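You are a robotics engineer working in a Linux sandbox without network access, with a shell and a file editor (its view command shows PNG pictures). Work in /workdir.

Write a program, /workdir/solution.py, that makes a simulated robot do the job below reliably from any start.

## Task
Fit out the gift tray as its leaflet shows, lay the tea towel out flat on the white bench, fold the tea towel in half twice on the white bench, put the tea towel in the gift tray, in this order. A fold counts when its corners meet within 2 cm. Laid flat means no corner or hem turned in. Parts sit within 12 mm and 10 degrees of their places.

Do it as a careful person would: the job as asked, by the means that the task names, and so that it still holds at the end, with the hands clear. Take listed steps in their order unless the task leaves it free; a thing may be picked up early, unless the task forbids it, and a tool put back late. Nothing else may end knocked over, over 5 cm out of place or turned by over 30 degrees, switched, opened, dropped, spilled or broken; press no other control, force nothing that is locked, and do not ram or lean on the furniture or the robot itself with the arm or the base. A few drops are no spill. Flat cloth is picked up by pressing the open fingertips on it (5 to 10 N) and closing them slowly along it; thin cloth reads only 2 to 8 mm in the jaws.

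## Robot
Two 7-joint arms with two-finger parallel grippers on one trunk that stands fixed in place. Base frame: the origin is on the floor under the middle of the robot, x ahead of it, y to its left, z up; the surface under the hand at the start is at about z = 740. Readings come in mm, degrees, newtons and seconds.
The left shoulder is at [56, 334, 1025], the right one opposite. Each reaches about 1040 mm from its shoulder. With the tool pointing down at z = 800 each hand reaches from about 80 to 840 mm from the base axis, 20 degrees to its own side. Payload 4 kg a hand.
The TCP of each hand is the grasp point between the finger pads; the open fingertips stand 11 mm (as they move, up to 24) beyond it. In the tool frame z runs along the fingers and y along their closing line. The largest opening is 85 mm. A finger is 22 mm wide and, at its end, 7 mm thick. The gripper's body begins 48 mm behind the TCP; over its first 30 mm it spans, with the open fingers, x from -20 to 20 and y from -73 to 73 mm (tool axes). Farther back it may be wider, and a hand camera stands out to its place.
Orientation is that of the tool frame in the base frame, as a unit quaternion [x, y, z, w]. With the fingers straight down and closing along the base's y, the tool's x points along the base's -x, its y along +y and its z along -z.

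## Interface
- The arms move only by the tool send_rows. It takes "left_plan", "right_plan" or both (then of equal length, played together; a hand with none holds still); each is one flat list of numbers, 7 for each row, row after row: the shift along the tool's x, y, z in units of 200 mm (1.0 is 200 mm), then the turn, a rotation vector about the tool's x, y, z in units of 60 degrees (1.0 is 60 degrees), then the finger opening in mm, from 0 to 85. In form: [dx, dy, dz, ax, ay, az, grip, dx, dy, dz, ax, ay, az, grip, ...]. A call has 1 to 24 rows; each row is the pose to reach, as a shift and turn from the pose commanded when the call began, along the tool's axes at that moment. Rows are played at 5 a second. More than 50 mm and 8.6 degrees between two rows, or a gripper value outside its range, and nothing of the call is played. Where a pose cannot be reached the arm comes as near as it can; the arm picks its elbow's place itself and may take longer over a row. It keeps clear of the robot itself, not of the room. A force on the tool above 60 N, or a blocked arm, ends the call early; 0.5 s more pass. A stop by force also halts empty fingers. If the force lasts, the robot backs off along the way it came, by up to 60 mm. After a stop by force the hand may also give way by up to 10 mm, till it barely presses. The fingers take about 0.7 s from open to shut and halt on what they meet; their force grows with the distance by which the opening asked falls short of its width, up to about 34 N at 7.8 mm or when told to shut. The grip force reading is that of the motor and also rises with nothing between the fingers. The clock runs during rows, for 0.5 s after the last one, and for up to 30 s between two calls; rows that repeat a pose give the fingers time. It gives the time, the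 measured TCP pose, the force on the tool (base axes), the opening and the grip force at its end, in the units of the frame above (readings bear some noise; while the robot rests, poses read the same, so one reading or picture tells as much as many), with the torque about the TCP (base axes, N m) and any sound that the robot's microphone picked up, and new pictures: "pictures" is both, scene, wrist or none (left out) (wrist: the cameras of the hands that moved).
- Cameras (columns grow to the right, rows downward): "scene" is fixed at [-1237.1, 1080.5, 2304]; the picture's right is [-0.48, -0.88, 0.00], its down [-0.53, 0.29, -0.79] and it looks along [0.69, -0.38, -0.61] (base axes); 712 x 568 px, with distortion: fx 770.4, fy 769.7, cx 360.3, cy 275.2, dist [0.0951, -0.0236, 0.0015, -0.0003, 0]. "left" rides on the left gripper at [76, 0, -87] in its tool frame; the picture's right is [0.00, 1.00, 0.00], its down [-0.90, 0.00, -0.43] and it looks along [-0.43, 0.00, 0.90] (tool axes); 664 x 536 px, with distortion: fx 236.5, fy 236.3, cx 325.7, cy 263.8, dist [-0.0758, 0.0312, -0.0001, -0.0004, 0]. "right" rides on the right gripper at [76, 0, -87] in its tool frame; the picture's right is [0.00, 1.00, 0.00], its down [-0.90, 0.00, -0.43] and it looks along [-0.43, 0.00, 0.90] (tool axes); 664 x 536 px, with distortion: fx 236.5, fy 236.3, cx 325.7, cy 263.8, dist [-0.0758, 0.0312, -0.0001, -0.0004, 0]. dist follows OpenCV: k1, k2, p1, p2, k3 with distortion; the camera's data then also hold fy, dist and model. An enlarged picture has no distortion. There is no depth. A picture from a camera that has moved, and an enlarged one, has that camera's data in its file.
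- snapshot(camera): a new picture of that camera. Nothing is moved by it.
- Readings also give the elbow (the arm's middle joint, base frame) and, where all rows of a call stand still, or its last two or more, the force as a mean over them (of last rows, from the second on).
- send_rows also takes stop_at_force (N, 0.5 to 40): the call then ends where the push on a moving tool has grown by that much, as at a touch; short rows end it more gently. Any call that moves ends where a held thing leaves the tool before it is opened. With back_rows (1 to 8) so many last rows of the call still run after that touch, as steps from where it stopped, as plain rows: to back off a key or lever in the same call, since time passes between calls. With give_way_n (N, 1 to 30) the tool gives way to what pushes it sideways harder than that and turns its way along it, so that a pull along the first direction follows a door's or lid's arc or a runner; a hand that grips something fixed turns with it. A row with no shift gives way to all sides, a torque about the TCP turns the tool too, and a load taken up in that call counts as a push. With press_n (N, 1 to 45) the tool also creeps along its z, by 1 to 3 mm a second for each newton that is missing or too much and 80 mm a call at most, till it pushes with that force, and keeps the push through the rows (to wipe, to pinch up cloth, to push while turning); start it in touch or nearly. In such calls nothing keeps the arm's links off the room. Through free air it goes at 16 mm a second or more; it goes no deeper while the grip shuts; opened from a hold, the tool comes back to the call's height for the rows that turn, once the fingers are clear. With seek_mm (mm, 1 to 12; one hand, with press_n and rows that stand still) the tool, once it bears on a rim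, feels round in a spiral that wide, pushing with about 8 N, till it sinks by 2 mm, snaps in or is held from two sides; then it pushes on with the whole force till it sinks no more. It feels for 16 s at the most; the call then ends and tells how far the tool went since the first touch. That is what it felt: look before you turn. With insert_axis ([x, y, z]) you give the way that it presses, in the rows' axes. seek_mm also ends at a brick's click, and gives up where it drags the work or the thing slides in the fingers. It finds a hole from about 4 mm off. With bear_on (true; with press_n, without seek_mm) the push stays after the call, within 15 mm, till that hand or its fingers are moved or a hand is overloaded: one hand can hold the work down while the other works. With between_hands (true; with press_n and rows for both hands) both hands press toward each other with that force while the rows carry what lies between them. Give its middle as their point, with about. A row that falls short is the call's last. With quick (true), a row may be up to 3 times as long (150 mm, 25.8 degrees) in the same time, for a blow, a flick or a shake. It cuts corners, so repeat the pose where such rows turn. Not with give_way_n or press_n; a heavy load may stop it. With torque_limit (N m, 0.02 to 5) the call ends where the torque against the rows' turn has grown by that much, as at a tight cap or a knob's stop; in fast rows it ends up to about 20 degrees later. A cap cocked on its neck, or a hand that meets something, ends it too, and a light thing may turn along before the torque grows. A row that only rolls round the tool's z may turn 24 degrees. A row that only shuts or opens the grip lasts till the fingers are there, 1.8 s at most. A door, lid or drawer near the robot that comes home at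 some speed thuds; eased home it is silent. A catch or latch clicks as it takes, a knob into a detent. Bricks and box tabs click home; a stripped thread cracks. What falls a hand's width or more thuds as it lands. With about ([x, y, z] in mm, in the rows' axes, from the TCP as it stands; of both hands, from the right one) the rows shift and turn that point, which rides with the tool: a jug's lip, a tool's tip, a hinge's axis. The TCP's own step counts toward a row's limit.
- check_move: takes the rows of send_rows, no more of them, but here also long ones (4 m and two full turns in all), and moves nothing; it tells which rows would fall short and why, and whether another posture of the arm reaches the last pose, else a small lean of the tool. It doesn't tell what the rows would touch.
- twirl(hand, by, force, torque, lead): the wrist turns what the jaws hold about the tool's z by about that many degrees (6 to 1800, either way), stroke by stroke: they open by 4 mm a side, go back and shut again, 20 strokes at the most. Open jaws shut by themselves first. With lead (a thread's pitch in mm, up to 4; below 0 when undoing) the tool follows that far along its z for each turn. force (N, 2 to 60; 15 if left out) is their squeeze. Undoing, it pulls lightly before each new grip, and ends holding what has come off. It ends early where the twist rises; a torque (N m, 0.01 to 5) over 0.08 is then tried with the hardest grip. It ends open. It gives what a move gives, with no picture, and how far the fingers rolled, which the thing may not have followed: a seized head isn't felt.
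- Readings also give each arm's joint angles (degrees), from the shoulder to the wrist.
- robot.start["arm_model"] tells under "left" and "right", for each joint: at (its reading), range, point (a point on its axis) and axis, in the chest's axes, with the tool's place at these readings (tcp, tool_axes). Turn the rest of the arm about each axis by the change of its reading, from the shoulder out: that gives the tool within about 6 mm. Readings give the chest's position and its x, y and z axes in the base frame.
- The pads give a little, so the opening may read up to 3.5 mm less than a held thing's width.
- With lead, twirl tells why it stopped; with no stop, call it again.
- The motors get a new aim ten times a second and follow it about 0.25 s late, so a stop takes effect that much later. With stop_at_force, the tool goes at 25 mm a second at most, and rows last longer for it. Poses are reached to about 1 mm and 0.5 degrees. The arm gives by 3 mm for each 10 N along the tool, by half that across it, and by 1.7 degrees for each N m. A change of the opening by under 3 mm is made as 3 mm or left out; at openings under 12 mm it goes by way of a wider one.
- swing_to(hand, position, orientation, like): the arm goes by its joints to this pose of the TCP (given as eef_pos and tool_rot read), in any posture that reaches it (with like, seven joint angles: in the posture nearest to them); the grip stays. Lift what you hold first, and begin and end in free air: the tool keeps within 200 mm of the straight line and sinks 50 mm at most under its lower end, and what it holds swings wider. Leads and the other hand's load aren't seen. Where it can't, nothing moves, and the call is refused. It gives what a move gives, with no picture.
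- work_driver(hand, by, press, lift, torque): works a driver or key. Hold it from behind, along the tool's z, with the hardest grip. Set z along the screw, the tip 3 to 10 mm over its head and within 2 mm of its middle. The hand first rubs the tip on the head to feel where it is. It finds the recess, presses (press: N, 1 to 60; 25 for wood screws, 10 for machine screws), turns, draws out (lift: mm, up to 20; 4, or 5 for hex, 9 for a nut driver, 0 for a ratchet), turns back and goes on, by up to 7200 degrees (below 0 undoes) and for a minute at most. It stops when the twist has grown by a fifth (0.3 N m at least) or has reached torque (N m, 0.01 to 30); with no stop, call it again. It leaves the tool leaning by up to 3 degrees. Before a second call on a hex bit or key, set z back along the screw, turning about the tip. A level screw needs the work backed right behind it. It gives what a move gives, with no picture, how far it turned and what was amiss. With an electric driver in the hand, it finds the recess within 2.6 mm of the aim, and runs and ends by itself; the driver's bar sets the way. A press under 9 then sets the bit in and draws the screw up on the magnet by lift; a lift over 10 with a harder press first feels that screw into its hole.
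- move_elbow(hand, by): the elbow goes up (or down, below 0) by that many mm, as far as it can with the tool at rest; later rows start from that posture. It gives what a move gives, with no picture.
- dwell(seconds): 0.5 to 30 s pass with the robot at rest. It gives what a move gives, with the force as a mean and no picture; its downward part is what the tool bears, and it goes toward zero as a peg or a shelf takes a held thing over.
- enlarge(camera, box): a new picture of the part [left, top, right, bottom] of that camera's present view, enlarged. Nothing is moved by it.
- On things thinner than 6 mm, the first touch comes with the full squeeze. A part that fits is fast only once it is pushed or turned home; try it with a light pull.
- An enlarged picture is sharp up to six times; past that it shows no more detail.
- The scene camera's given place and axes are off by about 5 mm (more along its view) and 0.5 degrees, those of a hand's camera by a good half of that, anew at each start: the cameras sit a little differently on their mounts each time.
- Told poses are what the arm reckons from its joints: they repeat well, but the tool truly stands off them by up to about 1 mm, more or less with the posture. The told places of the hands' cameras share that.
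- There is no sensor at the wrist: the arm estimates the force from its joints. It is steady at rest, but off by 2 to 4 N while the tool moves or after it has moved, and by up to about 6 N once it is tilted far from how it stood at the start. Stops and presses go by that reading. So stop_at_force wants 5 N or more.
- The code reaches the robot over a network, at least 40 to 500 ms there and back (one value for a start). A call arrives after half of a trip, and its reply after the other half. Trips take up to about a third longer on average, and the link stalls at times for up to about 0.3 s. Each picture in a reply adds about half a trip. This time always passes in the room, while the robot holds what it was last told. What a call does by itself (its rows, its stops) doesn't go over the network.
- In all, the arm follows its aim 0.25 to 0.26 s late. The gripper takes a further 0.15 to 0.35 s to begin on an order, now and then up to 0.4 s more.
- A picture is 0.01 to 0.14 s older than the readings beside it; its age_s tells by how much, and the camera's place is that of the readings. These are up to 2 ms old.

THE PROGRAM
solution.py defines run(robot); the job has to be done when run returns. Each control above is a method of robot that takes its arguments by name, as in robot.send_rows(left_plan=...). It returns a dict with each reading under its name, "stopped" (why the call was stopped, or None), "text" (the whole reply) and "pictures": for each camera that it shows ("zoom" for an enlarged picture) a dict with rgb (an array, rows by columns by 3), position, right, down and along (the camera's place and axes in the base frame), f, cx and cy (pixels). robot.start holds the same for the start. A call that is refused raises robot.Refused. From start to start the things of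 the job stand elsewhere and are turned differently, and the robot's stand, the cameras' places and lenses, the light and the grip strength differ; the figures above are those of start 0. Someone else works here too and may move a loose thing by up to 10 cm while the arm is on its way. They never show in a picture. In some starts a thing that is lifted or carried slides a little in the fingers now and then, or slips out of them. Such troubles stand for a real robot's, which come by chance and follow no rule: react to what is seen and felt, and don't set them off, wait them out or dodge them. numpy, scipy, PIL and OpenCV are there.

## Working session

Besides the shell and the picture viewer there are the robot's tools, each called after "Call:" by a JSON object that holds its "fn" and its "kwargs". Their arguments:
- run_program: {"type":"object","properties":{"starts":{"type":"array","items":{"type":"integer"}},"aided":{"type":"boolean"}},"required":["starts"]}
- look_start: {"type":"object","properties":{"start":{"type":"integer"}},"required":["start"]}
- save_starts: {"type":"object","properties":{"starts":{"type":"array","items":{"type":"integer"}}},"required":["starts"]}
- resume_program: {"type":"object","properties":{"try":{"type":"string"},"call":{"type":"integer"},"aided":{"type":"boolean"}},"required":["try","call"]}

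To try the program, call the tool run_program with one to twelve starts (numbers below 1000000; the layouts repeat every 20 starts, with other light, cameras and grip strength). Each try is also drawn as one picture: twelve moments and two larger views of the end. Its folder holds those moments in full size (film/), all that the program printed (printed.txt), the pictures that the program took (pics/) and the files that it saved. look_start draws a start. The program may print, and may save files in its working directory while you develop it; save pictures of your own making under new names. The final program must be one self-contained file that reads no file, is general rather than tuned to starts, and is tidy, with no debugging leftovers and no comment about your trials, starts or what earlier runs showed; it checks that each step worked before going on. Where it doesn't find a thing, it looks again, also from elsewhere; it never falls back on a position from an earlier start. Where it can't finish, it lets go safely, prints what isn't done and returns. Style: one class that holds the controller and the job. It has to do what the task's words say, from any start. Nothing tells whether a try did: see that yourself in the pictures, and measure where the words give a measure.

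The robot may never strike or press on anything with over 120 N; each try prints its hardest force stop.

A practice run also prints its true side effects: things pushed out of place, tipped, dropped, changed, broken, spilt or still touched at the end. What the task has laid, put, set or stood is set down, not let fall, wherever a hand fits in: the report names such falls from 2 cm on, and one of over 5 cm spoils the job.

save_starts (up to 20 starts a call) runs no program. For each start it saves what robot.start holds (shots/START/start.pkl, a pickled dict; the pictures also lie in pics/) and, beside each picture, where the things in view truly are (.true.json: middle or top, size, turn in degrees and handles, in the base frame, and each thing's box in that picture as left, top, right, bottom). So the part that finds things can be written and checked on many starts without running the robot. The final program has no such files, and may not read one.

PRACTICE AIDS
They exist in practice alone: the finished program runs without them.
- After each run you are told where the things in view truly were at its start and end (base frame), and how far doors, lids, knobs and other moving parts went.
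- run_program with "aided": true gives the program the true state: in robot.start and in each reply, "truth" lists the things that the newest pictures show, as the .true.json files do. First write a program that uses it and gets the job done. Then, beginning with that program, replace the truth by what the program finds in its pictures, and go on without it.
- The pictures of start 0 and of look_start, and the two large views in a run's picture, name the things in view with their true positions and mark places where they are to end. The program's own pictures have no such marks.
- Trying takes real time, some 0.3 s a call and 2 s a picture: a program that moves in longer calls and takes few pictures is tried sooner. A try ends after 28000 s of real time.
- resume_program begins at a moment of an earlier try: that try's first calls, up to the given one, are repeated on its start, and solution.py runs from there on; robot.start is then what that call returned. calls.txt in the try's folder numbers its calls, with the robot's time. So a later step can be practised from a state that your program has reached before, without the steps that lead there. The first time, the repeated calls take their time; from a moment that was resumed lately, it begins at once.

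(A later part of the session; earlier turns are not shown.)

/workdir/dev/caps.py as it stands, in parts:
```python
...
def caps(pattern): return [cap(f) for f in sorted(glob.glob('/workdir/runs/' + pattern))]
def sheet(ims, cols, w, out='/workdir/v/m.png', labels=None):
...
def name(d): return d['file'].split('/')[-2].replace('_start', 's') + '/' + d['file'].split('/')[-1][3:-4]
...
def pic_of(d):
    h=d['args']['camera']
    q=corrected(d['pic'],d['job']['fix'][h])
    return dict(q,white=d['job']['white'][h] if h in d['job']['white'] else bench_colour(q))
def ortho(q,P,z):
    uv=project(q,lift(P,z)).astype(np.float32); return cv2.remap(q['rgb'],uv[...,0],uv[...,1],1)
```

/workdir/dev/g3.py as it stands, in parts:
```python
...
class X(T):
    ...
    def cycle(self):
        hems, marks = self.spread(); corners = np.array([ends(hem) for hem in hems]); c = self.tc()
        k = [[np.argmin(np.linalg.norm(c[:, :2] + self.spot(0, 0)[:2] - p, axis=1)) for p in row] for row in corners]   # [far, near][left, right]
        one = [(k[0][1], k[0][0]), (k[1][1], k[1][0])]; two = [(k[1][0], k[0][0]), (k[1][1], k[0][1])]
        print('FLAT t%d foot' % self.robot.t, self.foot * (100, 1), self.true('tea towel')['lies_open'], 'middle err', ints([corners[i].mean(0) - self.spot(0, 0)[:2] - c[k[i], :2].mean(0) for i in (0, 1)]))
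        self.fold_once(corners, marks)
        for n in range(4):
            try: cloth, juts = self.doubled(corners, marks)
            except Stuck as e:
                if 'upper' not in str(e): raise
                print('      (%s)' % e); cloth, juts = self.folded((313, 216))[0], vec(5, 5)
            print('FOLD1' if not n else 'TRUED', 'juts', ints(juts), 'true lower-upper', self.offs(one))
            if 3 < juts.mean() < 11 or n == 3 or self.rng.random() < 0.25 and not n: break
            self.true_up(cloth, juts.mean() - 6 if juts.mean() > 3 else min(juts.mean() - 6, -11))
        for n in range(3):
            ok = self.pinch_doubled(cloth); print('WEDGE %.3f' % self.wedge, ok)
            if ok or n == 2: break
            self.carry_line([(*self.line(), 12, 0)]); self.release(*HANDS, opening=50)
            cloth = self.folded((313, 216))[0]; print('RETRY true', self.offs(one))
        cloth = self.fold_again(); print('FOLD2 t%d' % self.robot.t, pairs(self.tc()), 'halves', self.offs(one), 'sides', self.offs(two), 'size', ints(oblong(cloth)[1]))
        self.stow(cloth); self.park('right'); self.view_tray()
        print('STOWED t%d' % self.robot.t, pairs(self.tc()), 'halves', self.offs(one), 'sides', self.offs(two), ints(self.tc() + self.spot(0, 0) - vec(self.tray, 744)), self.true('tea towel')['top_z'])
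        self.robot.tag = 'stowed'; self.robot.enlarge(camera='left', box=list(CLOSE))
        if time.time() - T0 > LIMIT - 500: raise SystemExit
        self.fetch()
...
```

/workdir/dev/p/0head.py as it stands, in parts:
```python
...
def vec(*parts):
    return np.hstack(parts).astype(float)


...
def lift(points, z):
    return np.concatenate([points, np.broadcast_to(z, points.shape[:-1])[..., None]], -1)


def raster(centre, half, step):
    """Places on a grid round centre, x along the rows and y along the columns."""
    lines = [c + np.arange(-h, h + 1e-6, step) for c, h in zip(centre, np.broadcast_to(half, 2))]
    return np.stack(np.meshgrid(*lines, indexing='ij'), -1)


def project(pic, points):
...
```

View /workdir/v/m.png

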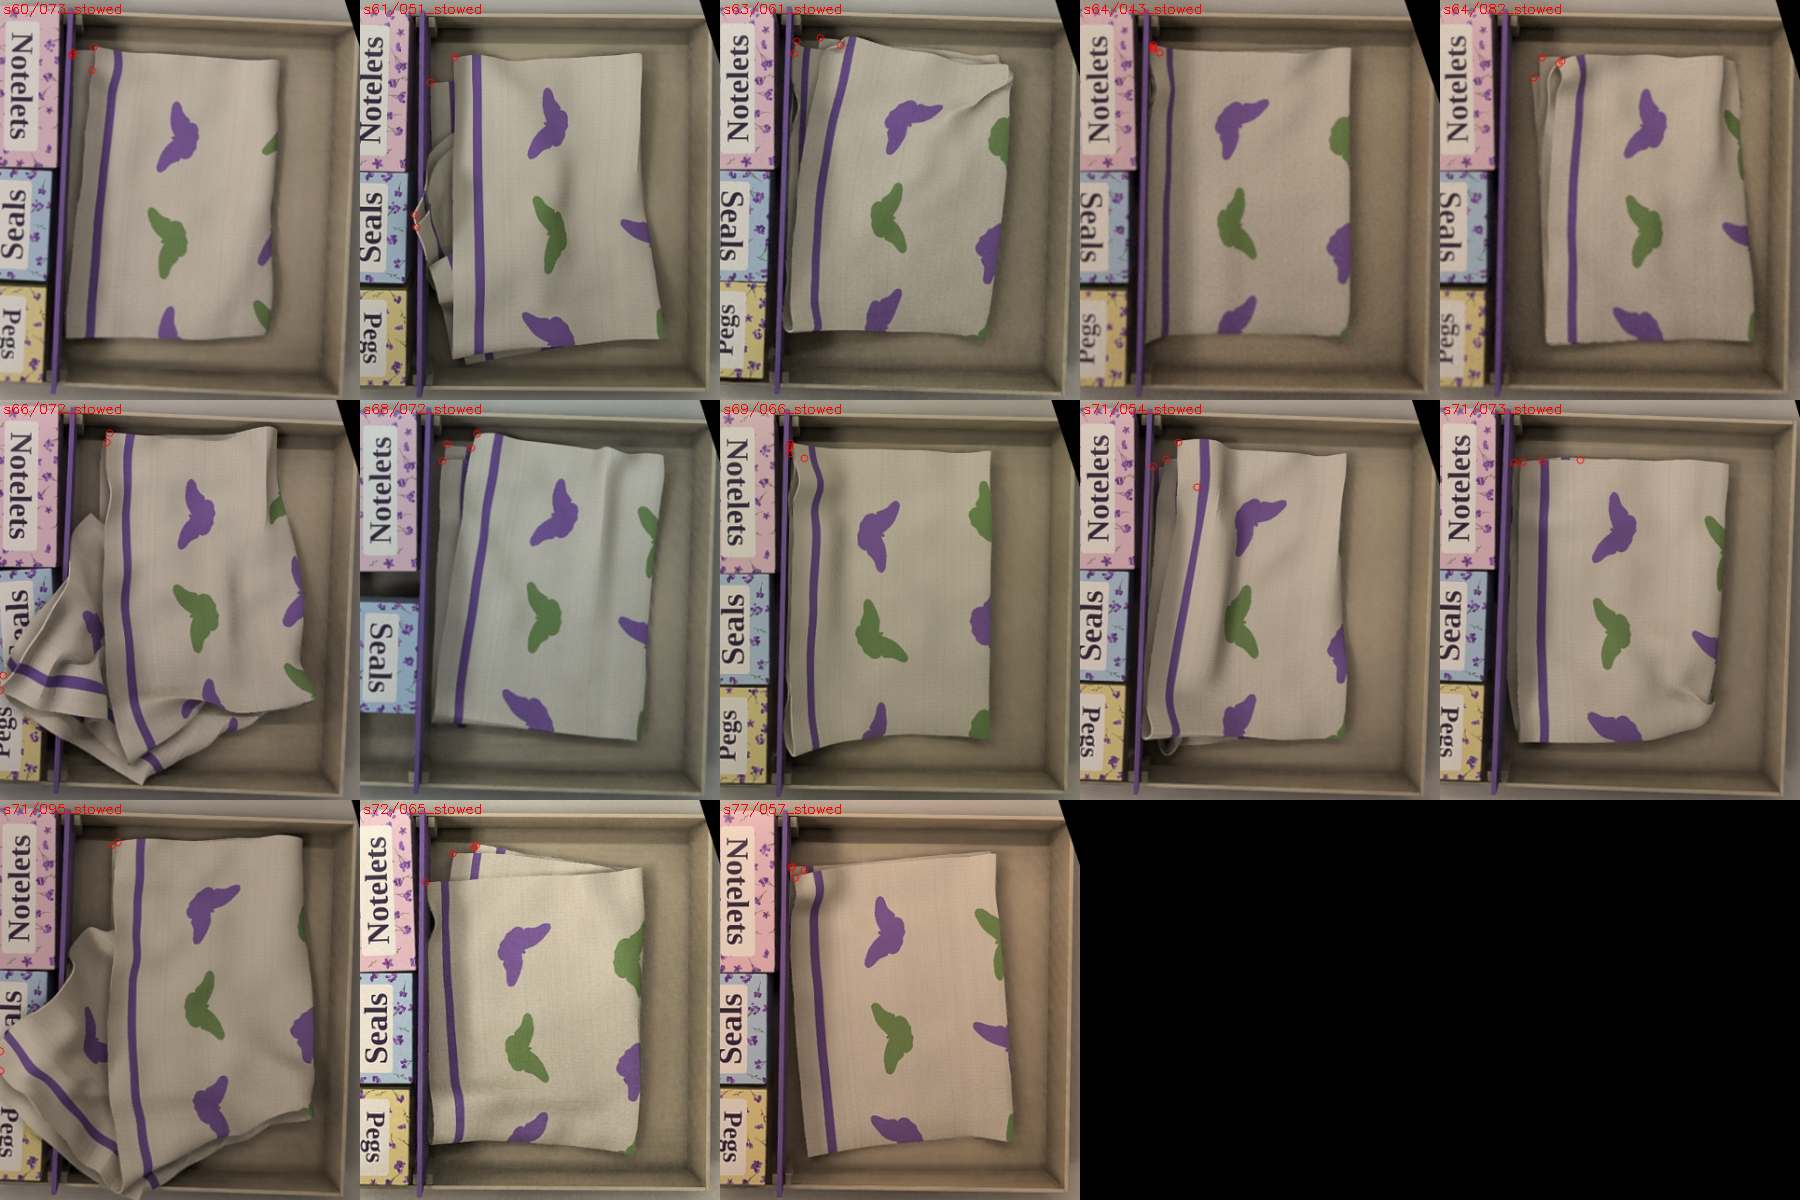

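```bash
cd /workdir/dev; for v in p043 p048 p049 p051; do echo "=== $v"; awk '/def (fold_again|pinch_doubled)/,/self.carry_line/' $v/3towel.py | cut -c1-200; done; echo; cat g1.py g2.py | cut -c1-210; ls ../runs | sed 's/_start.*//' | uniq -c | tail -12
```

```text
=== p043
    def fold_again(self, cloth):
        """Lifts the doubled towel by its middle line and lays it down with the new fold toward the tray."""
        middle, _, turn, _ = oblong(cloth)
        if not self.pinch({hand: (middle + SIDE[hand] * 82.5 * heading(turn + 90), 270 + turn) for hand in HANDS}):
            raise Stuck("the doubled tea towel wasn't pinched up")
        start, tray = vec(middle - self.spot(0, 0)[:2], turn), self.tray[0] - self.edge
        way = [(*(start + share * ((tray, 100, -90) - start)), 190, 0) for share in np.linspace(0, 1, 7)]
        way += [(tray, y, -90, z, 45) for y, z in ((380, 160), (380, 160), (260, 115), (180, 55), (130, 12))]
        self.hold({hand: [(*(vec(x, y) + SIDE[hand] * 84 * heading(turn + 90)), z, 270 + turn, roll) for x, y, turn, z, roll in way]
                   for hand in HANDS}, step=25, rest=1)
        self.back_out(20, 8, 30)
        return self.folded((TOWEL[1] / 2, TOWEL[0] / 2))

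    def back_out(self, opening, rise, back):
        self.move({hand: [self.shifted(hand, rise * UP, opening), self.shifted(hand, rise * UP - back * self.axes[hand][:, 2]),
                          self.shifted(hand, 60 * UP - 60 * self.axes[hand][:, 2])] for hand in HANDS})

    def stow(self, cloth):
        """Scoops the folded towel up by its last fold and lays it in the tray's wide bay."""
        middle, size, turn, _ = oblong(cloth)
        folds = {hand: middle + SIDE[hand] * 82 * heading(turn) - size[1] / 2 * heading(turn + 90) for hand in HANDS}

        def scoop(*steps):
            return {hand: [scooping(hand, vec(folds[hand] + (0, y), BENCH + z), opening) for y, z, opening in steps] for hand in HANDS}
        self.move(scoop((-12, 110, 46), (-12, 50, 46)), rest=1)
        self.move(scoop((-12, 1, 46)), step=15, rest=1)
        self.move(scoop((35, 0.5, 46)), step=10, rest=1)
        self.play(scoop(*[(35, 1, opening) for opening in (36, 26, 16, 0, 0)]))
        ways = {}
        for hand in HANDS:
            x, y = folds[hand] - self.spot(0, 0)[:2]
            ways[hand] = [(x, y + 60, 70, 180, 35), (x, y + 60, 205, 180, 10)]
            for y, z, roll in ((175, 205, 10), (90, 170, 10), (-10, 110, 15), (-60, 65, 20), (-98, 22, 20)):
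                ways[hand].append((*(self.in_tray(SIDE[hand] * 83, y, BENCH + z) - self.spot(0, 0)), 180 + self.skew, roll))
        self.hold(ways, step=25, rest=1)
        self.back_out(18, 4, 25)
=== p048
    def fold_again(self, cloth):
        """Lifts the doubled towel by its middle line and lays it down with the new fold toward the tray."""
        middle, _, turn, _ = oblong(cloth)
        if not self.pinch({hand: self.touching(hand, middle + SIDE[hand] * 82.5 * heading(turn + 90), [270 + turn]) for hand in HANDS}):
            raise Stuck("the doubled tea towel wasn't pinched up")
        start, tray = vec(middle - self.spot(0, 0)[:2], turn), self.tray[0] - self.edge
        way = [(*(start + share * ((tray, 100, -90) - start)), 190, 0) for share in np.linspace(0, 1, 7)]
        way += [(tray, y, -90, z, 45) for y, z in ((380, 160), (380, 160), (260, 115), (180, 55), (130, 12))]
        self.hold({hand: [(*(vec(x, y) + SIDE[hand] * 84 * heading(turn + 90)), z, 270 + turn, roll) for x, y, turn, z, roll in way]
                   for hand in HANDS}, step=25, rest=1)
        self.back_out(20, 8, 30)
        return self.folded((TOWEL[1] / 2, TOWEL[0] / 2))

    def back_out(self, opening, rise, back):
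        self.move({hand: [self.shifted(hand, rise * UP, opening), self.shifted(hand, rise * UP - back * self.axes[hand][:, 2]),
                          self.shifted(hand, 60 * UP - 60 * self.axes[hand][:, 2])] for hand in HANDS})

    def stow(self, cloth):
        """Scoops the folded towel up by its last fold and lays it in the tray's wide bay."""
        middle, size, turn, _ = oblong(cloth)
        folds = {hand: middle + SIDE[hand] * 82 * heading(turn) - size[1] / 2 * heading(turn + 90) for hand in HANDS}

        def scoop(*steps):
            return {hand: [scooping(hand, vec(folds[hand] + (0, y), BENCH + z), opening) for y, z, opening in steps] for hand in HANDS}
        self.move(scoop((-12, 110, 46), (-12, 50, 46)), rest=1)
        self.move(scoop((-12, 1, 46)), step=15, rest=1)
        self.move(scoop((35, 0.5, 46)), step=10, rest=1)
        self.play(scoop(*[(35, 1, opening) for opening in (36, 26, 16, 0, 0)]))
        ways = {}
        for hand in HANDS:
            x, y = folds[hand] - self.spot(0, 0)[:2]
            ways[hand] = [(x, y + 60, 70, 180, 35), (x, y + 60, 205, 180, 10)]
            for y, z, roll in ((175, 205, 10), (90, 170, 10), (-10, 110, 15), (-60, 65, 20), (-98, 22, 20)):
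                ways[hand].append((*(self.in_tray(SIDE[hand] * 83, y, BENCH + z) - self.spot(0, 0)), 180 + self.skew, roll))
        self.hold(ways, step=25, rest=1)
        self.back_out(18, 4, 25)
=== p049
    def fold_again(self, cloth):
        """Lifts the doubled towel by its middle line and lays it down with the new fold toward the tray."""
        middle, _, turn, _ = oblong(cloth)
        if not self.pinch({hand: self.touching(hand, middle + SIDE[hand] * 82.5 * heading(turn + 90), [270 + turn]) for hand in HANDS}):
            raise Stuck("the doubled tea towel wasn't pinched up")
        start, tray = vec(middle - self.spot(0, 0)[:2], turn), self.tray[0] - self.edge
        way = [(*(start + share * ((tray, 100, -90) - start)), 190, 0) for share in np.linspace(0, 1, 7)]
        way += [(tray, y, -90, z, 45) for y, z in ((380, 160), (380, 160), (260, 115), (180, 55), (130, 12))]
        self.hold({hand: [(*(vec(x, y) + SIDE[hand] * 84 * heading(turn + 90)), z, 270 + turn, roll) for x, y, turn, z, roll in way]
                   for hand in HANDS}, step=25, rest=1)
        self.back_out(20, 8, 30)
        return self.folded((TOWEL[1] / 2, TOWEL[0] / 2))

    def back_out(self, opening, rise, back):
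        self.move({hand: [self.shifted(hand, rise * UP, opening), self.shifted(hand, rise * UP - back * self.axes[hand][:, 2]),
                          self.shifted(hand, 60 * UP - 60 * self.axes[hand][:, 2])] for hand in HANDS})

    def stow(self, cloth):
        """Scoops the folded towel up by its last fold and lays it in the tray's wide bay."""
        middle, size, turn, _ = oblong(cloth)
        folds = {hand: middle + SIDE[hand] * 82 * heading(turn) - size[1] / 2 * heading(turn + 90) for hand in HANDS}

        def scoop(*steps):
            return {hand: [scooping(hand, vec(folds[hand] + (0, y), BENCH + z), opening) for y, z, opening in steps] for hand in HANDS}
        self.move(scoop((-12, 110, 46), (-12, 50, 46)), rest=1)
        self.move(scoop((-12, 1, 46)), step=15, rest=1)
        self.move(scoop((35, 0.5, 46)), step=10, rest=1)
        self.play(scoop(*[(35, 1, opening) for opening in (36, 26, 16, 0, 0)]))
        ways = {}
        for hand in HANDS:
            x, y = folds[hand] - self.spot(0, 0)[:2]
            ways[hand] = [(x, y + 60, 70, 180, 35), (x, y + 60, 205, 180, 10)]
            for y, z, roll in ((175, 205, 10), (90, 170, 10), (-10, 110, 15), (-60, 65, 20), (-98, 22, 20)):
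                ways[hand].append((*(self.in_tray(SIDE[hand] * 83, y, BENCH + z) - self.spot(0, 0)), 180 + self.skew, roll))
        self.hold(ways, step=25, rest=1)
        self.back_out(18, 4, 25)
=== p051
    def pinch_doubled(self, sides, turn):
        return self.pinch({hand: self.touching(hand, side - SIDE[hand] * 12 * heading(turn + 90), [270 + turn]) for hand, side in sides.items()})

    def fold_again(self, cloth):
        """Lifts the doubled towel by its middle line and lays it down with the new fold toward the tray."""
        middle, _, turn, _ = oblong(cloth)
        middle = middle - 2 * heading(turn)
        along = (cloth[np.abs((cloth - middle) @ heading(turn)) < 25] - middle) @ heading(turn + 90)
        if not self.pinch_doubled({hand: middle + end * heading(turn + 90) for hand, end in zip(HANDS, (along.max(), along.min()))}, turn):
            raise Stuck("the doubled tea towel wasn't pinched up")
        start, half, tray = vec((self.over('left') + self.over('right'))[:2] / 2, turn), self.apart() / 2, self.tray[0] - self.edge
        way = [(*start, 50, 0)] + [(*(start + share * ((tray, 110, -90) - start)), 190, 0) for share in np.linspace(0, 1, 7)]
        way += [(tray, y, -90, z, roll) for y, z, roll in ((330, 165, 35), (330, 165, 35), (275, 125, 40), (195, 55, 45), (155, 18, 45))]
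        self.hold({hand: [(*(vec(x, y) + SIDE[hand] * half * heading(angle + 90)), z,
                           self.yaw[hand] - turn + angle, roll * (abs(self.yaw[hand] % 360 - 270) < 45)) for x, y, angle, z, roll in way]
                   for hand in HANDS}, step=25, rest=1)
        self.release(*HANDS, opening=30, rise=6, back=35)
        return self.folded((TOWEL[1] / 2, TOWEL[0] / 2))

    def stow(self, cloth):
        """Scoops the folded towel up by its last fold and lays it in the tray's wide bay."""
        middle, size, turn, _ = oblong(cloth)
        folds = {hand: middle + SIDE[hand] * 88 * heading(turn) - size[1] / 2 * heading(turn + 90) for hand in HANDS}

        def scoop(*steps):
            return {hand: [scooping(hand, vec(folds[hand] + (0, y), BENCH + z), opening) for y, z, opening in steps] for hand in HANDS}
        self.move({hand: [(way[0][0] + (25 * SIDE[hand], 0, 0), *way[0][1:]), way[1]] for hand, way in scoop((-12, 120, 46), (-12, 50, 46)).items()}, rest=1)
        self.move(scoop((-12, 1, 46)), step=15, rest=1)
        self.move(scoop((35, 0.5, 46)), step=10, rest=1)
        self.play(scoop(*[(35, 1, opening) for opening in (36, 26, 16, 0, 0)]))
        ways = {}
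        for hand in HANDS:
            x, y = folds[hand] - self.spot(0, 0)[:2]
            ways[hand] = [(x, y + 60, 70, 180, 35), (x, y + 60, 215, 180, 20)]
            for y, z, roll in ((100, 215, 5), (-106, 205, -10), (-106, 145, -10), (-85, 115, -12), (-20, 52, -22), (5, 24, -24)):
                ways[hand].append((*(self.in_tray(SIDE[hand] * 88, y, BENCH + z) - self.spot(0, 0)), 180 + self.skew, roll - 6 * SIDE[hand]))
        self.hold(ways, step=25, rest=1)
        self.release(*HANDS, opening=34, rise=25, back=15)

def run(robot):
    j = T(robot); restore(j)
    cloth, _ = j.look(); cloth = cloth[cloth[:, 1] > j.side + 22]
    middle, size, turn, _ = oblong(cloth); top = middle[1] + size[1] / 2
    def trial(name, x, y, yaw, opening, press, n):
        h = 'left'
        at, axes, _ = j.touching(h, vec(x, y), [yaw], opening)
        j.go(h, (at + 60 * UP, axes, opening), (at - 4 * axes[:, 2], axes), rest=1)
        j.play({h: [j.shifted(h, 0, opening)] * 7}, press_n=press); z = j.over(h)[2]; f = j.reply['left_wrist_force']
        j.play({h: [j.shifted(h, 0, opening * s) for s in (*np.linspace(1, 0, n + 1)[1:], 0)]}, press_n=press)
        w = j.width(h)
        j.go(h, j.shifted(h, 60 * UP), rest=1)
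        j.robot.tag = name; j.robot.snapshot(camera='left')
        print(name, 'z %.1f' % z, f, 'w', w, j.width(h), ints(j.tc()))
        j.go(h, j.shifted(h, -52 * UP)); j.release(h, opening=44)
    trial('A46', middle[0] + 100, top - 24, 270, 46, 9, 7)
    trial('A46h', middle[0] - 100, top - 24, 270, 46, 16, 7)
    trial('E46', middle[0], top - 12, 180, 50, 9, 7)
    j.look()
LIMIT = 1900
class X(T):
    def folded(self, size):
        try: return super().folded(size)
        except Stuck as e:
            print('      (%s)' % e); cloth, _ = GiftJob.look(self); cloth = cloth[cloth[:, 1] > self.side + 24]
            if np.abs(oblong(cloth)[1] - size).max() > 60: raise
            return cloth
    def snap(self, tag, *hands):
        for h in hands: self.robot.tag = tag; self.robot.enlarge(camera=h, box=[166, 200, 486, 440])
    def close(self, hands, force=9, n=7):
        self.play({h: [self.shifted(h, 0, self.grip[h] * max(0, k) / n) for k in range(n - 1, -2, -1)] for h in hands}, press_n=force)
    def edge_pinch(self, side, turn):
        out = heading(turn + 90); inner = side - 48 * out
        def at(o, z=BENCH + 4): return (*pose(vec(inner + o / 2 * out, z), 180 + turn, 0, -5 - 7 * (1 - o / 54)), o)
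        self.press({'left': at(54)}); z = self.tip('left')[2]
        self.play({'left': [at(o, z) for o in (*np.linspace(54, 0, 10)[1:], 0)]}, press_n=9)
        print('#%d   EDGE z%.1f w%.1f' % (self.robot.calls, z - BENCH, self.width('left')))
    def trial(self, place, opening, force, lean, n):
        at, axes = pose(vec(place, BENCH + 4 + 11 * abs(heading(lean)[1])), 270, lean)
        self.press({'left': (at, axes, opening)}, force); self.close(['left'], force, n); w = self.width('left')
        print('#%d   TRIAL o%d f%d l%d n%d z%.1f w%.1f' % (self.robot.calls, opening, force, lean, n, self.z['left'], w))
        self.play({'left': [self.shifted('left', 0, opening * k / 5) for k in (1, 2, 3, 4, 5, 5)]}, press_n=force)
        self.go('left', self.shifted('left', 40 * UP))
    def pinch_doubled(self, sides, turn):
        out = heading(turn + 90); print('VARIANT', self.variant)
        right = self.touching('right', sides['right'] + 10 * out, [270 + turn])
        if self.variant == 0:
            self.edge_pinch(sides['left'], turn)
            right = (*pose(vec(sides['right'] + 10 * out, BENCH + 4), 270 + turn, 8), 46)
            self.pinch({'right': right})
        elif self.variant == 1:
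            self.press({'left': self.touching('left', sides['left'] - 22 * out, [270 + turn])}, 6)
            self.play({'left': [self.shifted('left', vec(-30 * s * out, 0)) for s in (0.2, 0.4, 0.6, 0.8, 1, 1)]}, press_n=6)
            self.go('left', self.shifted('left', 60 * UP)); self.snap('exposed', 'left')
            self.pinch({'left': (*pose(vec(sides['left'] - 24 * out, BENCH + 4), 270 + turn, -10), 46), 'right': right})
        else:
            middle = (sides['left'] + sides['right']) / 2
            kinds = [(46, 20, 0, 7), (72, 9, 0, 9), (46, 4, 0, 7), (46, 9, -20, 7), (72, 20, 0, 2), (46, 9, 0, 7)]
            for k, i in enumerate(self.rng.permutation(6)):
                self.trial(middle + (k % 2 * 2 - 1) * 75 * heading(turn) + (65, 0, -65)[k // 2] * out, *kinds[i])
            self.go('left', self.shifted('left', 60 * UP)); self.snap('tried', 'left')
            self.pinch({'left': self.touching('left', sides['left'] - 11 * out, [270 + turn]), 'right': right})
        self.move({h: [self.shifted(h, 50 * UP)] for h in HANDS}, rest=2); self.snap('lifted', *HANDS)
        return all(map(self.holding, HANDS))
def run(robot):
    j = X(robot); j.rng = np.random.default_rng(int(j.at['left'][0] * 10)); j.variant = VARIANTS.get(int(j.at['left'][1]), 0)
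    j.survey(); j.measure_bench(); print('END bench', int(j.edge), int(j.side), j.board, j.variant)
    try:
        for _ in range(3):
            hems = j.spread(); print('FLAT foot', j.foot * (100, 1))
            try:
                cloth = j.fold_once(hems); print('FOLD1')
                cloth = j.fold_again(cloth); print('FOLD2')
                j.stow(cloth); j.park('right'); j.view_tray(); print('STOWED', pairs(j.tc()), ints(j.tc() + j.spot(0, 0) - vec(j.tray, 744)))
                return
            except Stuck as e:
                j.note(e); j.put_down()
    except Stuck as e: print('STUCK', e)
    except SystemExit: pass
      1 041
      1 042
     12 043
      1 044
      1 045
     12 046
     12 047
     12 048
     12 049
      1 050
     12 051
     12 052
```

```bash
cd /workdir; for r in 049 050 051; do for d in runs/${r}_start*; do sed -n '/^END/,$p' $d/log.txt | awk -v d=${d#runs/} '/^FOLD1/{f=$0; n=0} /pinch/{n++; if(f&&n==1)p=$0} /^FOLD2/{print d, substr(f,1,70), "|", substr(p,index(p,"pinch")+6,100), "|", substr($0,1,75); f=""}'; done; done | cut -c1-260
```

```text
049_start14 FOLD1 | l [166,219] y270 l0 w4.8 r [170,55] y270 l0 w2.8 | FOLD2
051_start14 FOLD1 | l [175,273] y269 l10 z2 w5.2 r [174,80] y269 l0 z-0 w5.6 | FOLD2
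051_start6 FOLD1 | r [172,63] y269 l7 z1 w7.6 | FOLD2
051_start8 FOLD1 | l [175,262] y270 l0 z0 w7.6 r [175,63] y269 l0 z-0 w1.6 | FOLD2
```

```bash
cd /workdir; for d in runs/052_start*; do sed -n '/^END/,$p' $d/log.txt | awk -v d=${d#runs/052_} '/^(FOLD1|TRUED|RETRY)/{f=substr($0,index($0,"true")+5)} /pinch/{p=$0} /^WEDGE/{print d, f, "|", substr(p,index(p,"pinch")+6,100), "|", $0}'; done | sed 's/lower-upper //' | cut -c1-200; echo; for d in runs/052_start*; do sed -n '/^END/,$p' $d/log.txt | awk -v d=${d#runs/052_} '/^FLAT/{f=substr($0,index($0,"err")+4)} /pinch/{p=$0} /^FOLD1/{print d, f, "|", substr(p,index(p,"pinch")+6,100), "|", substr($0,index($0,"upper")+6)}'; done
```

```text
start60 [45,-12] [23,7] | l [173,302] y271 l17 z2 w2.8>2.8 r [179,103] y271 l0 z-0 w2.8>2.8 | WEDGE 0.076 False
start60 [61,-27] [20,7] | l [180,301] y270 l18 z2 w3.2>3.2 r [180,101] y270 l0 z-0 w2.8>2.8 | WEDGE 0.034 True
start60 [-3,5] [-6,3] | l [180,294] y266 l17 z2 w3.2>3.2 r [171,97] y267 l0 z-1 w2.8>2.8 | WEDGE 0.026 True
start61 [2,-5] [2,0] | l [170,273] y270 l17 z2 w5.1>4.8 r [168,79] y270 l0 z-1 w3.6>3.6 | WEDGE 0.004 True
start63 [-11,-3] [-21,-5] | l [174,305] y269 l17 z2 w2.8>2.8 r [175,106] y269 l0 z-1 w3.2>3.2 | WEDGE 0.081 False
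start63 [16,-12] [-34,-7] | l [176,299] y271 l18 z2 w4.8>4.4 r [181,106] y271 l0 z-1 w4.4>4.0 | WEDGE 0.010 True
start63 [35,-17] [22,-7] | l [170,311] y270 l17 z2 w3.2>2.8 r [173,111] y270 l0 z-1 w8.4>8.0 | WEDGE 0.014 True
start64 [-2,0] [1,-2] | l [171,276] y270 l17 z3 w6.3>6.0 r [172,85] y269 l0 z-1 w4.5>4.5 | WEDGE 0.014 True
start64 [7,-2] [7,-10] | l [176,280] y270 l17 z3 w7.2>4.8 r [177,84] y270 l0 z-1 w3.3>2.7 | WEDGE 0.005 True
start66 [-10,-1] [-2,-2] | l [174,302] y269 l18 z3 w2.8>2.5 r [173,107] y270 l0 z-1 w4.5>4.5 | WEDGE 0.031 True
start66 [-7,3] [-4,1] | l [169,304] y270 l17 z2 w6.5>4.0 r [171,107] y270 l0 z-1 w3.2>3.2 | WEDGE -0.003 True
start68 [13,-3] [5,-3] | l [176,278] y269 l17 z3 w4.1>4.1 r [175,80] y270 l0 z-0 w3.2>3.2 | WEDGE 0.001 True
start69 [6,-4] [5,-1] | l [170,278] y270 l18 z3 w4.0>3.5 r [171,79] y270 l0 z-1 w3.3>2.9 | WEDGE 0.009 True
start69 [3,-5] [7,-25] | l [173,301] y269 l17 z3 w6.8>4.4 r [173,106] y270 l0 z-1 w3.3>3.3 | WEDGE 0.003 True
start71 [-17,-14] [-4,-5] | l [170,290] y270 l17 z3 w6.4>4.0 r [172,92] y269 l0 z-1 w3.2>3.2 | WEDGE 0.019 True
start71 [17,-8] [15,13] | l [166,302] y269 l18 z2 w3.6>3.6 r [166,114] y270 l0 z-0 w3.2>3.2 | WEDGE 0.021 True
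start71 [-8,-1] [-5,-2] | l [171,298] y270 l18 z3 w4.4>2.9 r [169,99] y270 l0 z-1 w2.9>2.9 | WEDGE 0.025 True
start72 [-6,1] [-2,-3] | l [173,275] y270 l17 z3 w6.5>5.2 r [174,79] y269 l0 z-1 w3.6>3.6 | WEDGE 0.051 False
start72 [-5,2] [-2,-2] | l [189,273] y264 l18 z3 w7.6>5.9 r [174,74] y264 l0 z-1 w4.0>4.0 | WEDGE 0.035 True
start76 [3,6] [12,-16] | l [170,299] y269 l17 z3 w4.4>4.4 r [164,104] y268 l0 z-1 w6.8>3.2 | WEDGE 0.039 True
start77 [4,-3] [17,-35] | l [171,295] y270 l17 z2 w6.4>4.4 r [174,103] y270 l0 z1 w4.0>4.0 | WEDGE 0.013 True
start77 [-11,4] [-10,-1] | l [170,301] y270 l17 z2 w12.1>11.7 r [171,103] y269 l0 z-1 w2.9>2.9 | WEDGE 0.072 False
start77 [-12,5] [-10,-1] | l [169,295] y269 l18 z2 w5.3>5.3 r [170,95] y269 l0 z-1 w3.3>3.3 | WEDGE 0.071 False

start60 [[-8,9],[21,-1]] | l [292,247] y178 l0 z-1 w2.4>2.4 r [17,260] y178 l0 z-1 w2.4>2.4 | [44,-15] [25,2]
start60 [[-15,-5],[20,-3]] | l [317,254] y178 l0 z-1 w2.4>2.4 r [44,255] y178 l0 z-1 w2.4>2.4 | [-2,-6] [0,-1]
start61 [[-20,-1],[16,2]] | l [321,270] y182 l0 z-1 w2.7>2.7 r [46,261] y181 l0 z-1 w2.4>2.4 | [1,-6] [2,0]
start63 [[-20,0],[13,6]] | l [319,202] y178 l0 z-1 w2.8>2.8 r [43,193] y179 l0 z-1 w3.2>2.8 | [-11,-3] [-21,-5]
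start63 [[-14,5],[17,-1]] | l [327,190] y182 l0 z-1 w2.8>2.4 r [55,182] y182 l0 z-1 w2.8>2.8 | [35,-17] [22,-7]
start64 [[-19,4],[19,0]] | l [320,245] y178 l0 z-1 w2.7>2.4 r [49,249] y178 l0 z-1 w2.7>2.7 | [-2,-1] [1,-2]
start64 [[-19,3],[15,1]] | l [324,249] y177 l0 z-1 w2.7>2.7 r [45,261] y177 l0 z-1 w3.6>2.7 | [6,-2] [7,-11]
start66 [[-15,3],[17,3]] | l [321,242] y175 l2 z-1 w2.5>2.5 r [48,259] y175 l0 z-1 w2.5>2.5 | [-10,-1] [-2,-2]
start66 [[-18,4],[16,2]] | l [329,251] y180 l6 z-1 w2.5>2.5 r [53,247] y180 l0 z-1 w2.8>2.5 | [-7,3] [-4,1]
start68 [[-18,0],[15,3]] | l [321,259] y181 l7 z0 w2.4>2.4 r [44,261] y181 l0 z-1 w2.4>2.4 | [13,-4] [6,-3]
start69 [[-17,0],[19,0]] | l [319,190] y181 l2 z-1 w2.4>2.4 r [46,185] y181 l0 z-2 w2.4>2.4 | [6,-4] [5,-2]
start69 [[-19,0],[15,-1]] | l [323,194] y180 l1 z-1 w7.7>2.4 r [43,188] y180 l0 z-2 w2.4>2.4 | [3,-5] [7,-25]
start71 [[-14,-6],[20,0]] | l [317,237] y177 l0 z-1 w2.9>2.3 r [42,246] y177 l0 z-1 w2.9>2.9 | [-17,-14] [-4,-6]
start71 [[-18,-3],[18,1]] | l [315,263] y182 l0 z-1 w2.3>2.3 r [42,258] y182 l0 z-1 w3.2>2.9 | [17,-8] [15,13]
start71 [[-18,-2],[19,0]] | l [322,231] y177 l0 z-1 w2.9>2.9 r [47,238] y177 l0 z-1 w2.3>2.3 | [-8,-1] [-4,-3]
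start72 [[-18,2],[18,-1]] | l [316,254] y178 l0 z-1 w2.9>2.9 r [43,252] y178 l0 z-1 w2.3>2.3 | [-5,0] [-2,-3]
start76 [[-19,0],[14,-5]] | l [321,223] y177 l9 z4 w3.2>2.0 r [52,232] y177 l0 z-2 w2.4>2.4 | [3,6] [12,-16]
start77 [[-18,-1],[19,3]] | l [322,246] y181 l0 z-1 w2.9>2.9 r [49,245] y181 l0 z-1 w2.9>2.9 | [4,-3] [16,-38]
start77 [[-17,2],[19,1]] | l [322,264] y178 l0 z-1 w2.9>2.9 r [47,258] y178 l0 z-1 w2.9>2.9 | [-11,2] [-9,-1]
```

```bash
cd /workdir/dev; python3 - <<'E'
from caps import *
ims=[];lab=[]
for d in caps('052_start*/cap*look*'):
    t=d['truth']['tea towel']; c=np.array(t['own_corners'])
    if not 0.22<t['lies_open']<0.3 or np.ptp(c[:,:2],axis=0).max()>70 or c[:,0].mean()<d['job']['edge']+260 or d['args']['camera']!='left': continue
    q=pic_of(d); j=d['job']; P=raster((j['edge']+200,j['side']+215),(130,110),0.6); im=ortho(q,P,747).copy()
    V=project(q,lift(P,747.))
    for k,p in enumerate(c[np.argsort(c[:,2])]):
        i=np.unravel_index(np.argmin(np.linalg.norm(V-project(q,vec(p)),axis=-1)),P.shape[:2]); cv2.circle(im,(int(i[1]),int(i[0])),4,[(255,0,0),(255,160,0),(0,200,0),(0,80,255)][k],1)
    ims.append(im[::-1,::-1]); lab.append(name(d)[3:]+' '+str((np.sort(c[:,2])-740).astype(int)))
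sheet(ims,5,367,labels=lab)
E
```

```text
(no output)
```

View /workdir/v/m.png

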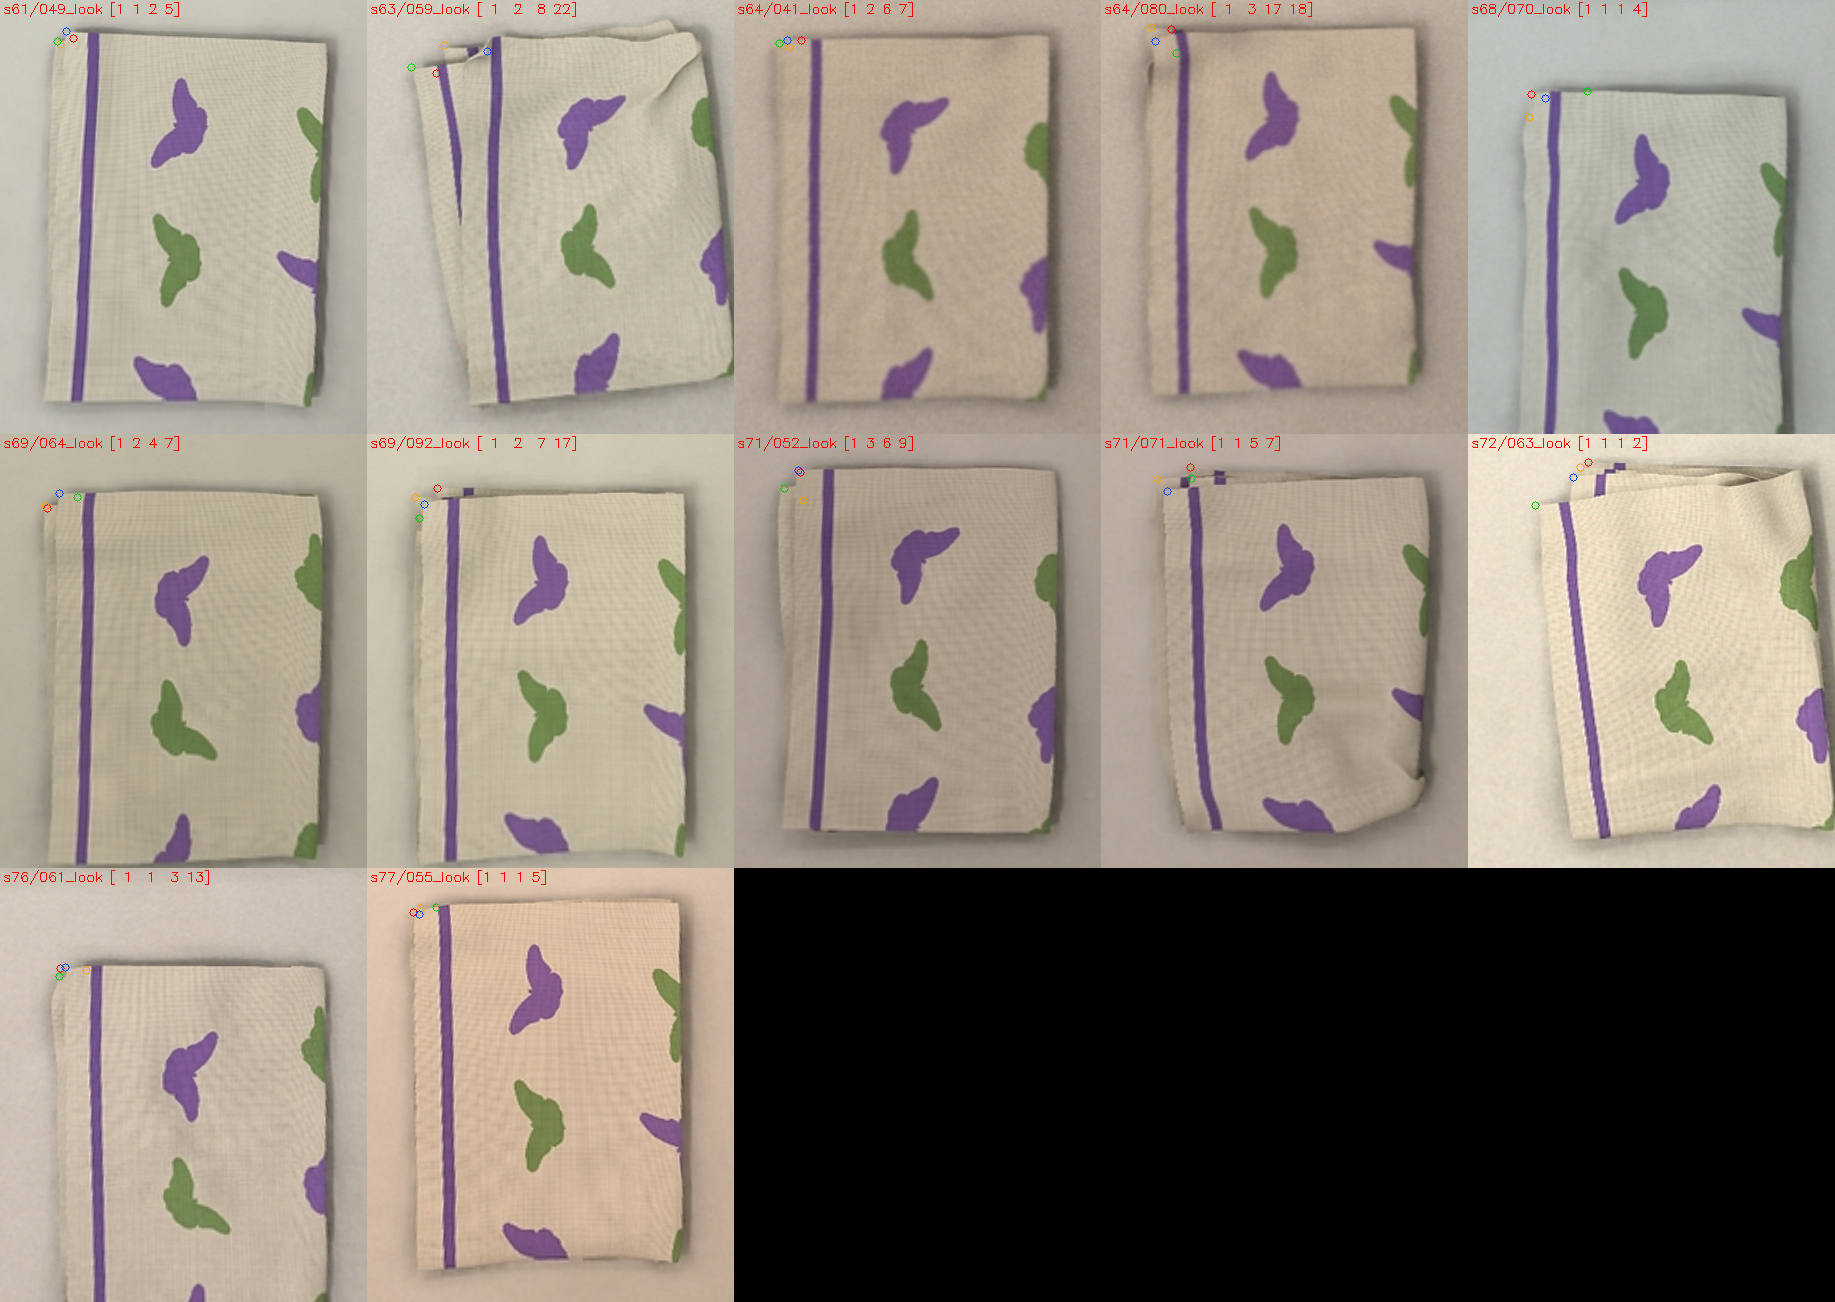

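```bash
cd /workdir; for d in runs/052_start*; do echo "== $d"; sed -n '/^END/,$p' $d/log.txt | grep -E '!!|short|refused|swing|stopped|^END' | cut -c1-170 | awk '{k=$0; gsub(/[0-9#.-]/,"",k); if(c[k]++<3) print}'; done | head -120
```

```text
== runs/052_start60
END bench t202 233 52 488.0
#299 t742 !! far from folded
   #506 short left [ 409. -107. 1177.] for [ 409. -107. 1222.] [ 51.  42.  -3.  20.   3. 118. -52.]
   #568 short right [ 361.  162. 1013.] for [ 381.  189. 1049.] [  87.   68.  112.   62.   98. -117. -176.]
== runs/052_start61
END bench t250 180 7 484.0
   #214 short right [290. -68. 955.] for [ 420. -340. 1024.] [ -34.   46. -100.  126.   44.   46.  -88.]
   #257 short right [ 360. -286.  975.] for [ 420. -340. 1024.] [ 34.   5.  28. 116.  -3.  61.  -4.]
   #269 short left [ 370. -155. 1162.] for [ 370. -156. 1222.] [ 58.  44.   2.  18.  -1. 117. -57.]
   #305 short left [ 473.  398. 1303.] for [ 474.  414. 1303.] [ -1.   9.  14.  51.  -4. 105.  74.]
   #305 short right [ 466.  135. 1296.] for [ 471.  125. 1299.] [ 26.  29. -58.  41.  38.  86.  27.]
   #306 short left [ 472.  382. 1305.] for [ 473.  398. 1303.] [ -0.   8.  13.  51.  -6. 106.  74.]
   #307 short left [ 476.  572. 1299.] for [ 474.  542. 1302.] [-20.  16.  20.  42.  -9. 104.  95.]
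== runs/052_start63
END bench t192 181 153 472.0
#150 t300 !! the hanging tea towel's lowest corner wasn't gripped
   #314 stopped: in row 12 (right hand): the arm was blocked (upper arm on something outside)
   #417 short left [ 516.  547. 1172.] for [ 546.  649. 1074.] [-175.  -41.  -88.   55.  -53.  112.  119.]
   #417 short right [ 517.  167. 1147.] for [ 541.  188. 1072.] [ 28.  41. -54.  46.  41.  80.  25.]
#417 t973 !! the tea towel was lost on the way
   #423 short right [371. 246. 917.] for [ 420. -340. 1024.] [ 48.  61. -47.  42.  39.  87.  12.]
   #494 stopped: in row 6 (right hand): the held thing left the tool
#551 t1320 !! far from folded
   refused swing_to it found no way there; nothing moved
      swing True r[70,19,45,37,148,-54,-78]
== runs/052_start64
END bench t187 231 59 482.0
   #192 stopped: in row 3 (left hand): the held thing left the tool
   #241 short left [ 428.  -89. 1183.] for [ 429.  -88. 1222.] [ 47.  41.  -7.  20.   6. 118. -50.]
   #277 stopped: in row 14 (right hand): the held thing left the tool
#277 t608 !! opposite corners of the tea towel weren't found
   #311 stopped: in row 14 (right hand): the held thing left the tool
#311 t685 !! opposite corners of the tea towel weren't found
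   #345 stopped: in row 14 (right hand): the held thing left the tool
#345 t762 !! opposite corners of the tea towel weren't found
   refused swing_to it found no way there; nothing moved
      swing True r[70,19,44,38,150,-53,-79]
   #396 short right [ 358.  167. 1012.] for [ 380.  196. 1049.] [  88.   68.  112.   62.   98. -117. -175.]
   #513 short left [ 426. -113. 1163.] for [ 426. -114. 1223.] [ 50.  44.  -0.  18.   1. 117. -50.]
== runs/052_start66
END bench t212 180 9 484.0
   refused swing_to it found no way there; nothing moved
      swing True r[70,19,44,37,150,-54,-79]
   #145 short right [ 306.  120. 1000.] for [ 340.  164. 1053.] [  97.   44.   72.   76.  139.  -88. -175.]
   refused swing_to it found no way there; nothing moved
      swing True r[71,18,45,38,149,-53,-78]
   #205 short right [ 306.  120. 1000.] for [ 340.  164. 1053.] [  97.   44.   72.   76.  139.  -88. -176.]
   #434 short right [ 323. -134.  972.] for [ 420. -340. 1024.] [-48.  29. -90. 120.  16.  48. -49.]
   #477 short right [ 342. -271.  962.] for [ 420. -340. 1024.] [ 41.   4.  31. 120.  -2.  58. -10.]
   #489 short left [ 374. -164. 1151.] for [ 375. -166. 1221.] [ 58.  47.   2.  15.  -2. 118. -57.]
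   #609 short right [ 307. -101.  962.] for [ 420. -340. 1024.] [-43.  26. -85. 123.  10.  41. -48.]
== runs/052_start68
END bench t236 230 8 468.0
   #235 stopped: in row 4 (right hand): the held thing left the tool
#235 t589 !! the tea towel was lost on the way
#321 t822 !! the tea towel lies out of reach
#324 t827 !! the tea towel lies out of reach
   #359 short right [ 337. -120.  966.] for [ 420. -340. 1024.] [-42.  16. -68. 123. -14.  41. -12.]
   #412 short left [ 422. -162. 1123.] for [ 422. -164. 1222.] [ 53.  52.  -7.  10.   7. 118. -54.]
== runs/052_start69
END bench t187 182 154 468.0
#159 t328 !! the tea towel wasn't pinched up
   #197 stopped: in row 14 (right hand): the held thing left the tool
   #332 short left [519. 373. 840.] for [495. 371. 772.] [ -37.   46.  -52.   99.   43.   57. -122.]
   #332 short right [207. 347. 847.] for [224. 365. 772.] [ 74.  64. -12.  38.  10.  78.   6.]
#332 t752 !! the hands don't get at the tea towel
   #359 stopped: in row 10 (right hand): the arm was blocked (forearm on something outside)
   #452 short left [ 472.  401. 1307.] for [ 474.  414. 1303.] [-52.  19. -76.  48.  28. 109.  53.]
   #452 short right [ 466.  134. 1297.] for [ 471.  125. 1299.] [ 25.  30. -61.  41.  40.  86.  26.]
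   #454 short left [ 471.  564. 1300.] for [ 474.  542. 1302.] [-60.  25. -72.  43.  37. 108.  70.]
   #527 short left [528. 352. 841.] for [504. 352. 772.] [ -37.   52.  -61.   97.   50.   63. -129.]
   #527 short right [207. 340. 842.] for [227. 351. 772.] [77. 64. -2. 37.  2. 79. 10.]
#527 t1226 !! the hands don't get at the tea towel
   #592 short right [278.  49. 948.] for [ 420. -340. 1024.] [ -4.  22. -60. 125.  -8.  16. -42.]
== runs/052_start71
END bench t191 281 57 494.0
   #347 short left [ 476.  -95. 1143.] for [ 477.  -96. 1222.] [ 45.  48.  -2.  14.   2. 118. -46.]
   #521 short left [ 465. -108. 1137.] for [ 465. -107. 1224.] [ 45.  50. -18.  13.  15. 118. -50.]
== runs/052_start72
END bench t189 233 3 486.0
   #164 stopped: in row 6 (right hand): the held thing left the tool
   #247 stopped: in row 2 (left hand): the held thing left the tool
#248 t549 !! the tea towel was lost on the way
   #424 short right [ 394. -306.  992.] for [ 420. -340. 1024.] [  7.   6.   4. 110.  -0.  62.  -5.]
   #436 short left [ 413. -142. 1146.] for [ 412. -142. 1221.] [ 50.  48. -21.  14.  17. 118. -56.]
   #532 stopped: in row 13 (left hand): the held thing left the tool
#534 t1215 !! opposite corners of the tea towel weren't found
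   #574 short left [ 476.  559. 1298.] for [ 474.  542. 1302.] [-61.  27. -79.  42.  41. 110.  69.]
== runs/052_start76
END bench t197 230 104 486.0
   #151 short right [ 347.  198. 1002.] for [ 371.  226. 1046.] [  88.   68.  108.   59.   97. -114. -176.]
   refused swing_to it found no way there; nothing moved
   #153 short right [ 348.  197. 1003.] for [ 371.  226. 1046.] [  88.   70.  113.   59.   92. -118. -175.]
      swing False r[88,70,113,59,92,-118,-175]
   #156 short right [352. 201. 995.] for [461. 317. 773.] [  87.   72.  115.   60.   90. -117. -175.]
#156 t346 !! the hands don't get at the tea towel
   #198 stopped: (right hand): the held thing left the tool
      swing False r[36,22,-35,45,28,63,59]
#200 t461 !! the hanging tea towel's lowest corner wasn't seen
   #340 stopped: in row 13 (right hand): the arm was blocked (upper arm on something outside)
   #348 stopped: in row 5 (right hand): the held thing left the tool
#350 t842 !! the tea towel was lost on the way
   #463 stopped: in row 11 (right hand): the held thing left the tool
#463 t1130 !! the tea towel was lost on the way
== runs/052_start77
END bench t274 232 6 488.0
   #261 stopped: in row 3 (left hand): the held thing left the tool
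   #304 short left [ 416. -148. 1141.] for [ 418. -150. 1221.] [ 53.  48.  -1.  14.   1. 117. -54.]
#520 t1270 !! far from folded
== runs/052_start79
END bench t221 183 104 474.00000000000006
   #204 short left [494. 471. 999.] for [493. 199. 763.] [-34.  38. -63.  96.  63.  92. -43.]
   #204 short right [218. 461. 982.] for [218. 199. 763.] [ 74.  53.  -5.  44.  -4.  52. -74.]
#204 t519 !! the tea towel was lost on the way
#346 t873 !! the tea towel lies out of reach
#349 t878 !! the tea towel lies out of reach
   #356 stopped: in row 6 (right hand): the held thing left the tool
   #404 stopped: in row 6 (right hand): the held thing left the tool
   #439 short left [493. 472. 999.] for [494. 199. 763.] [-34.  36. -61.  96.  61.  90. -41.]
```

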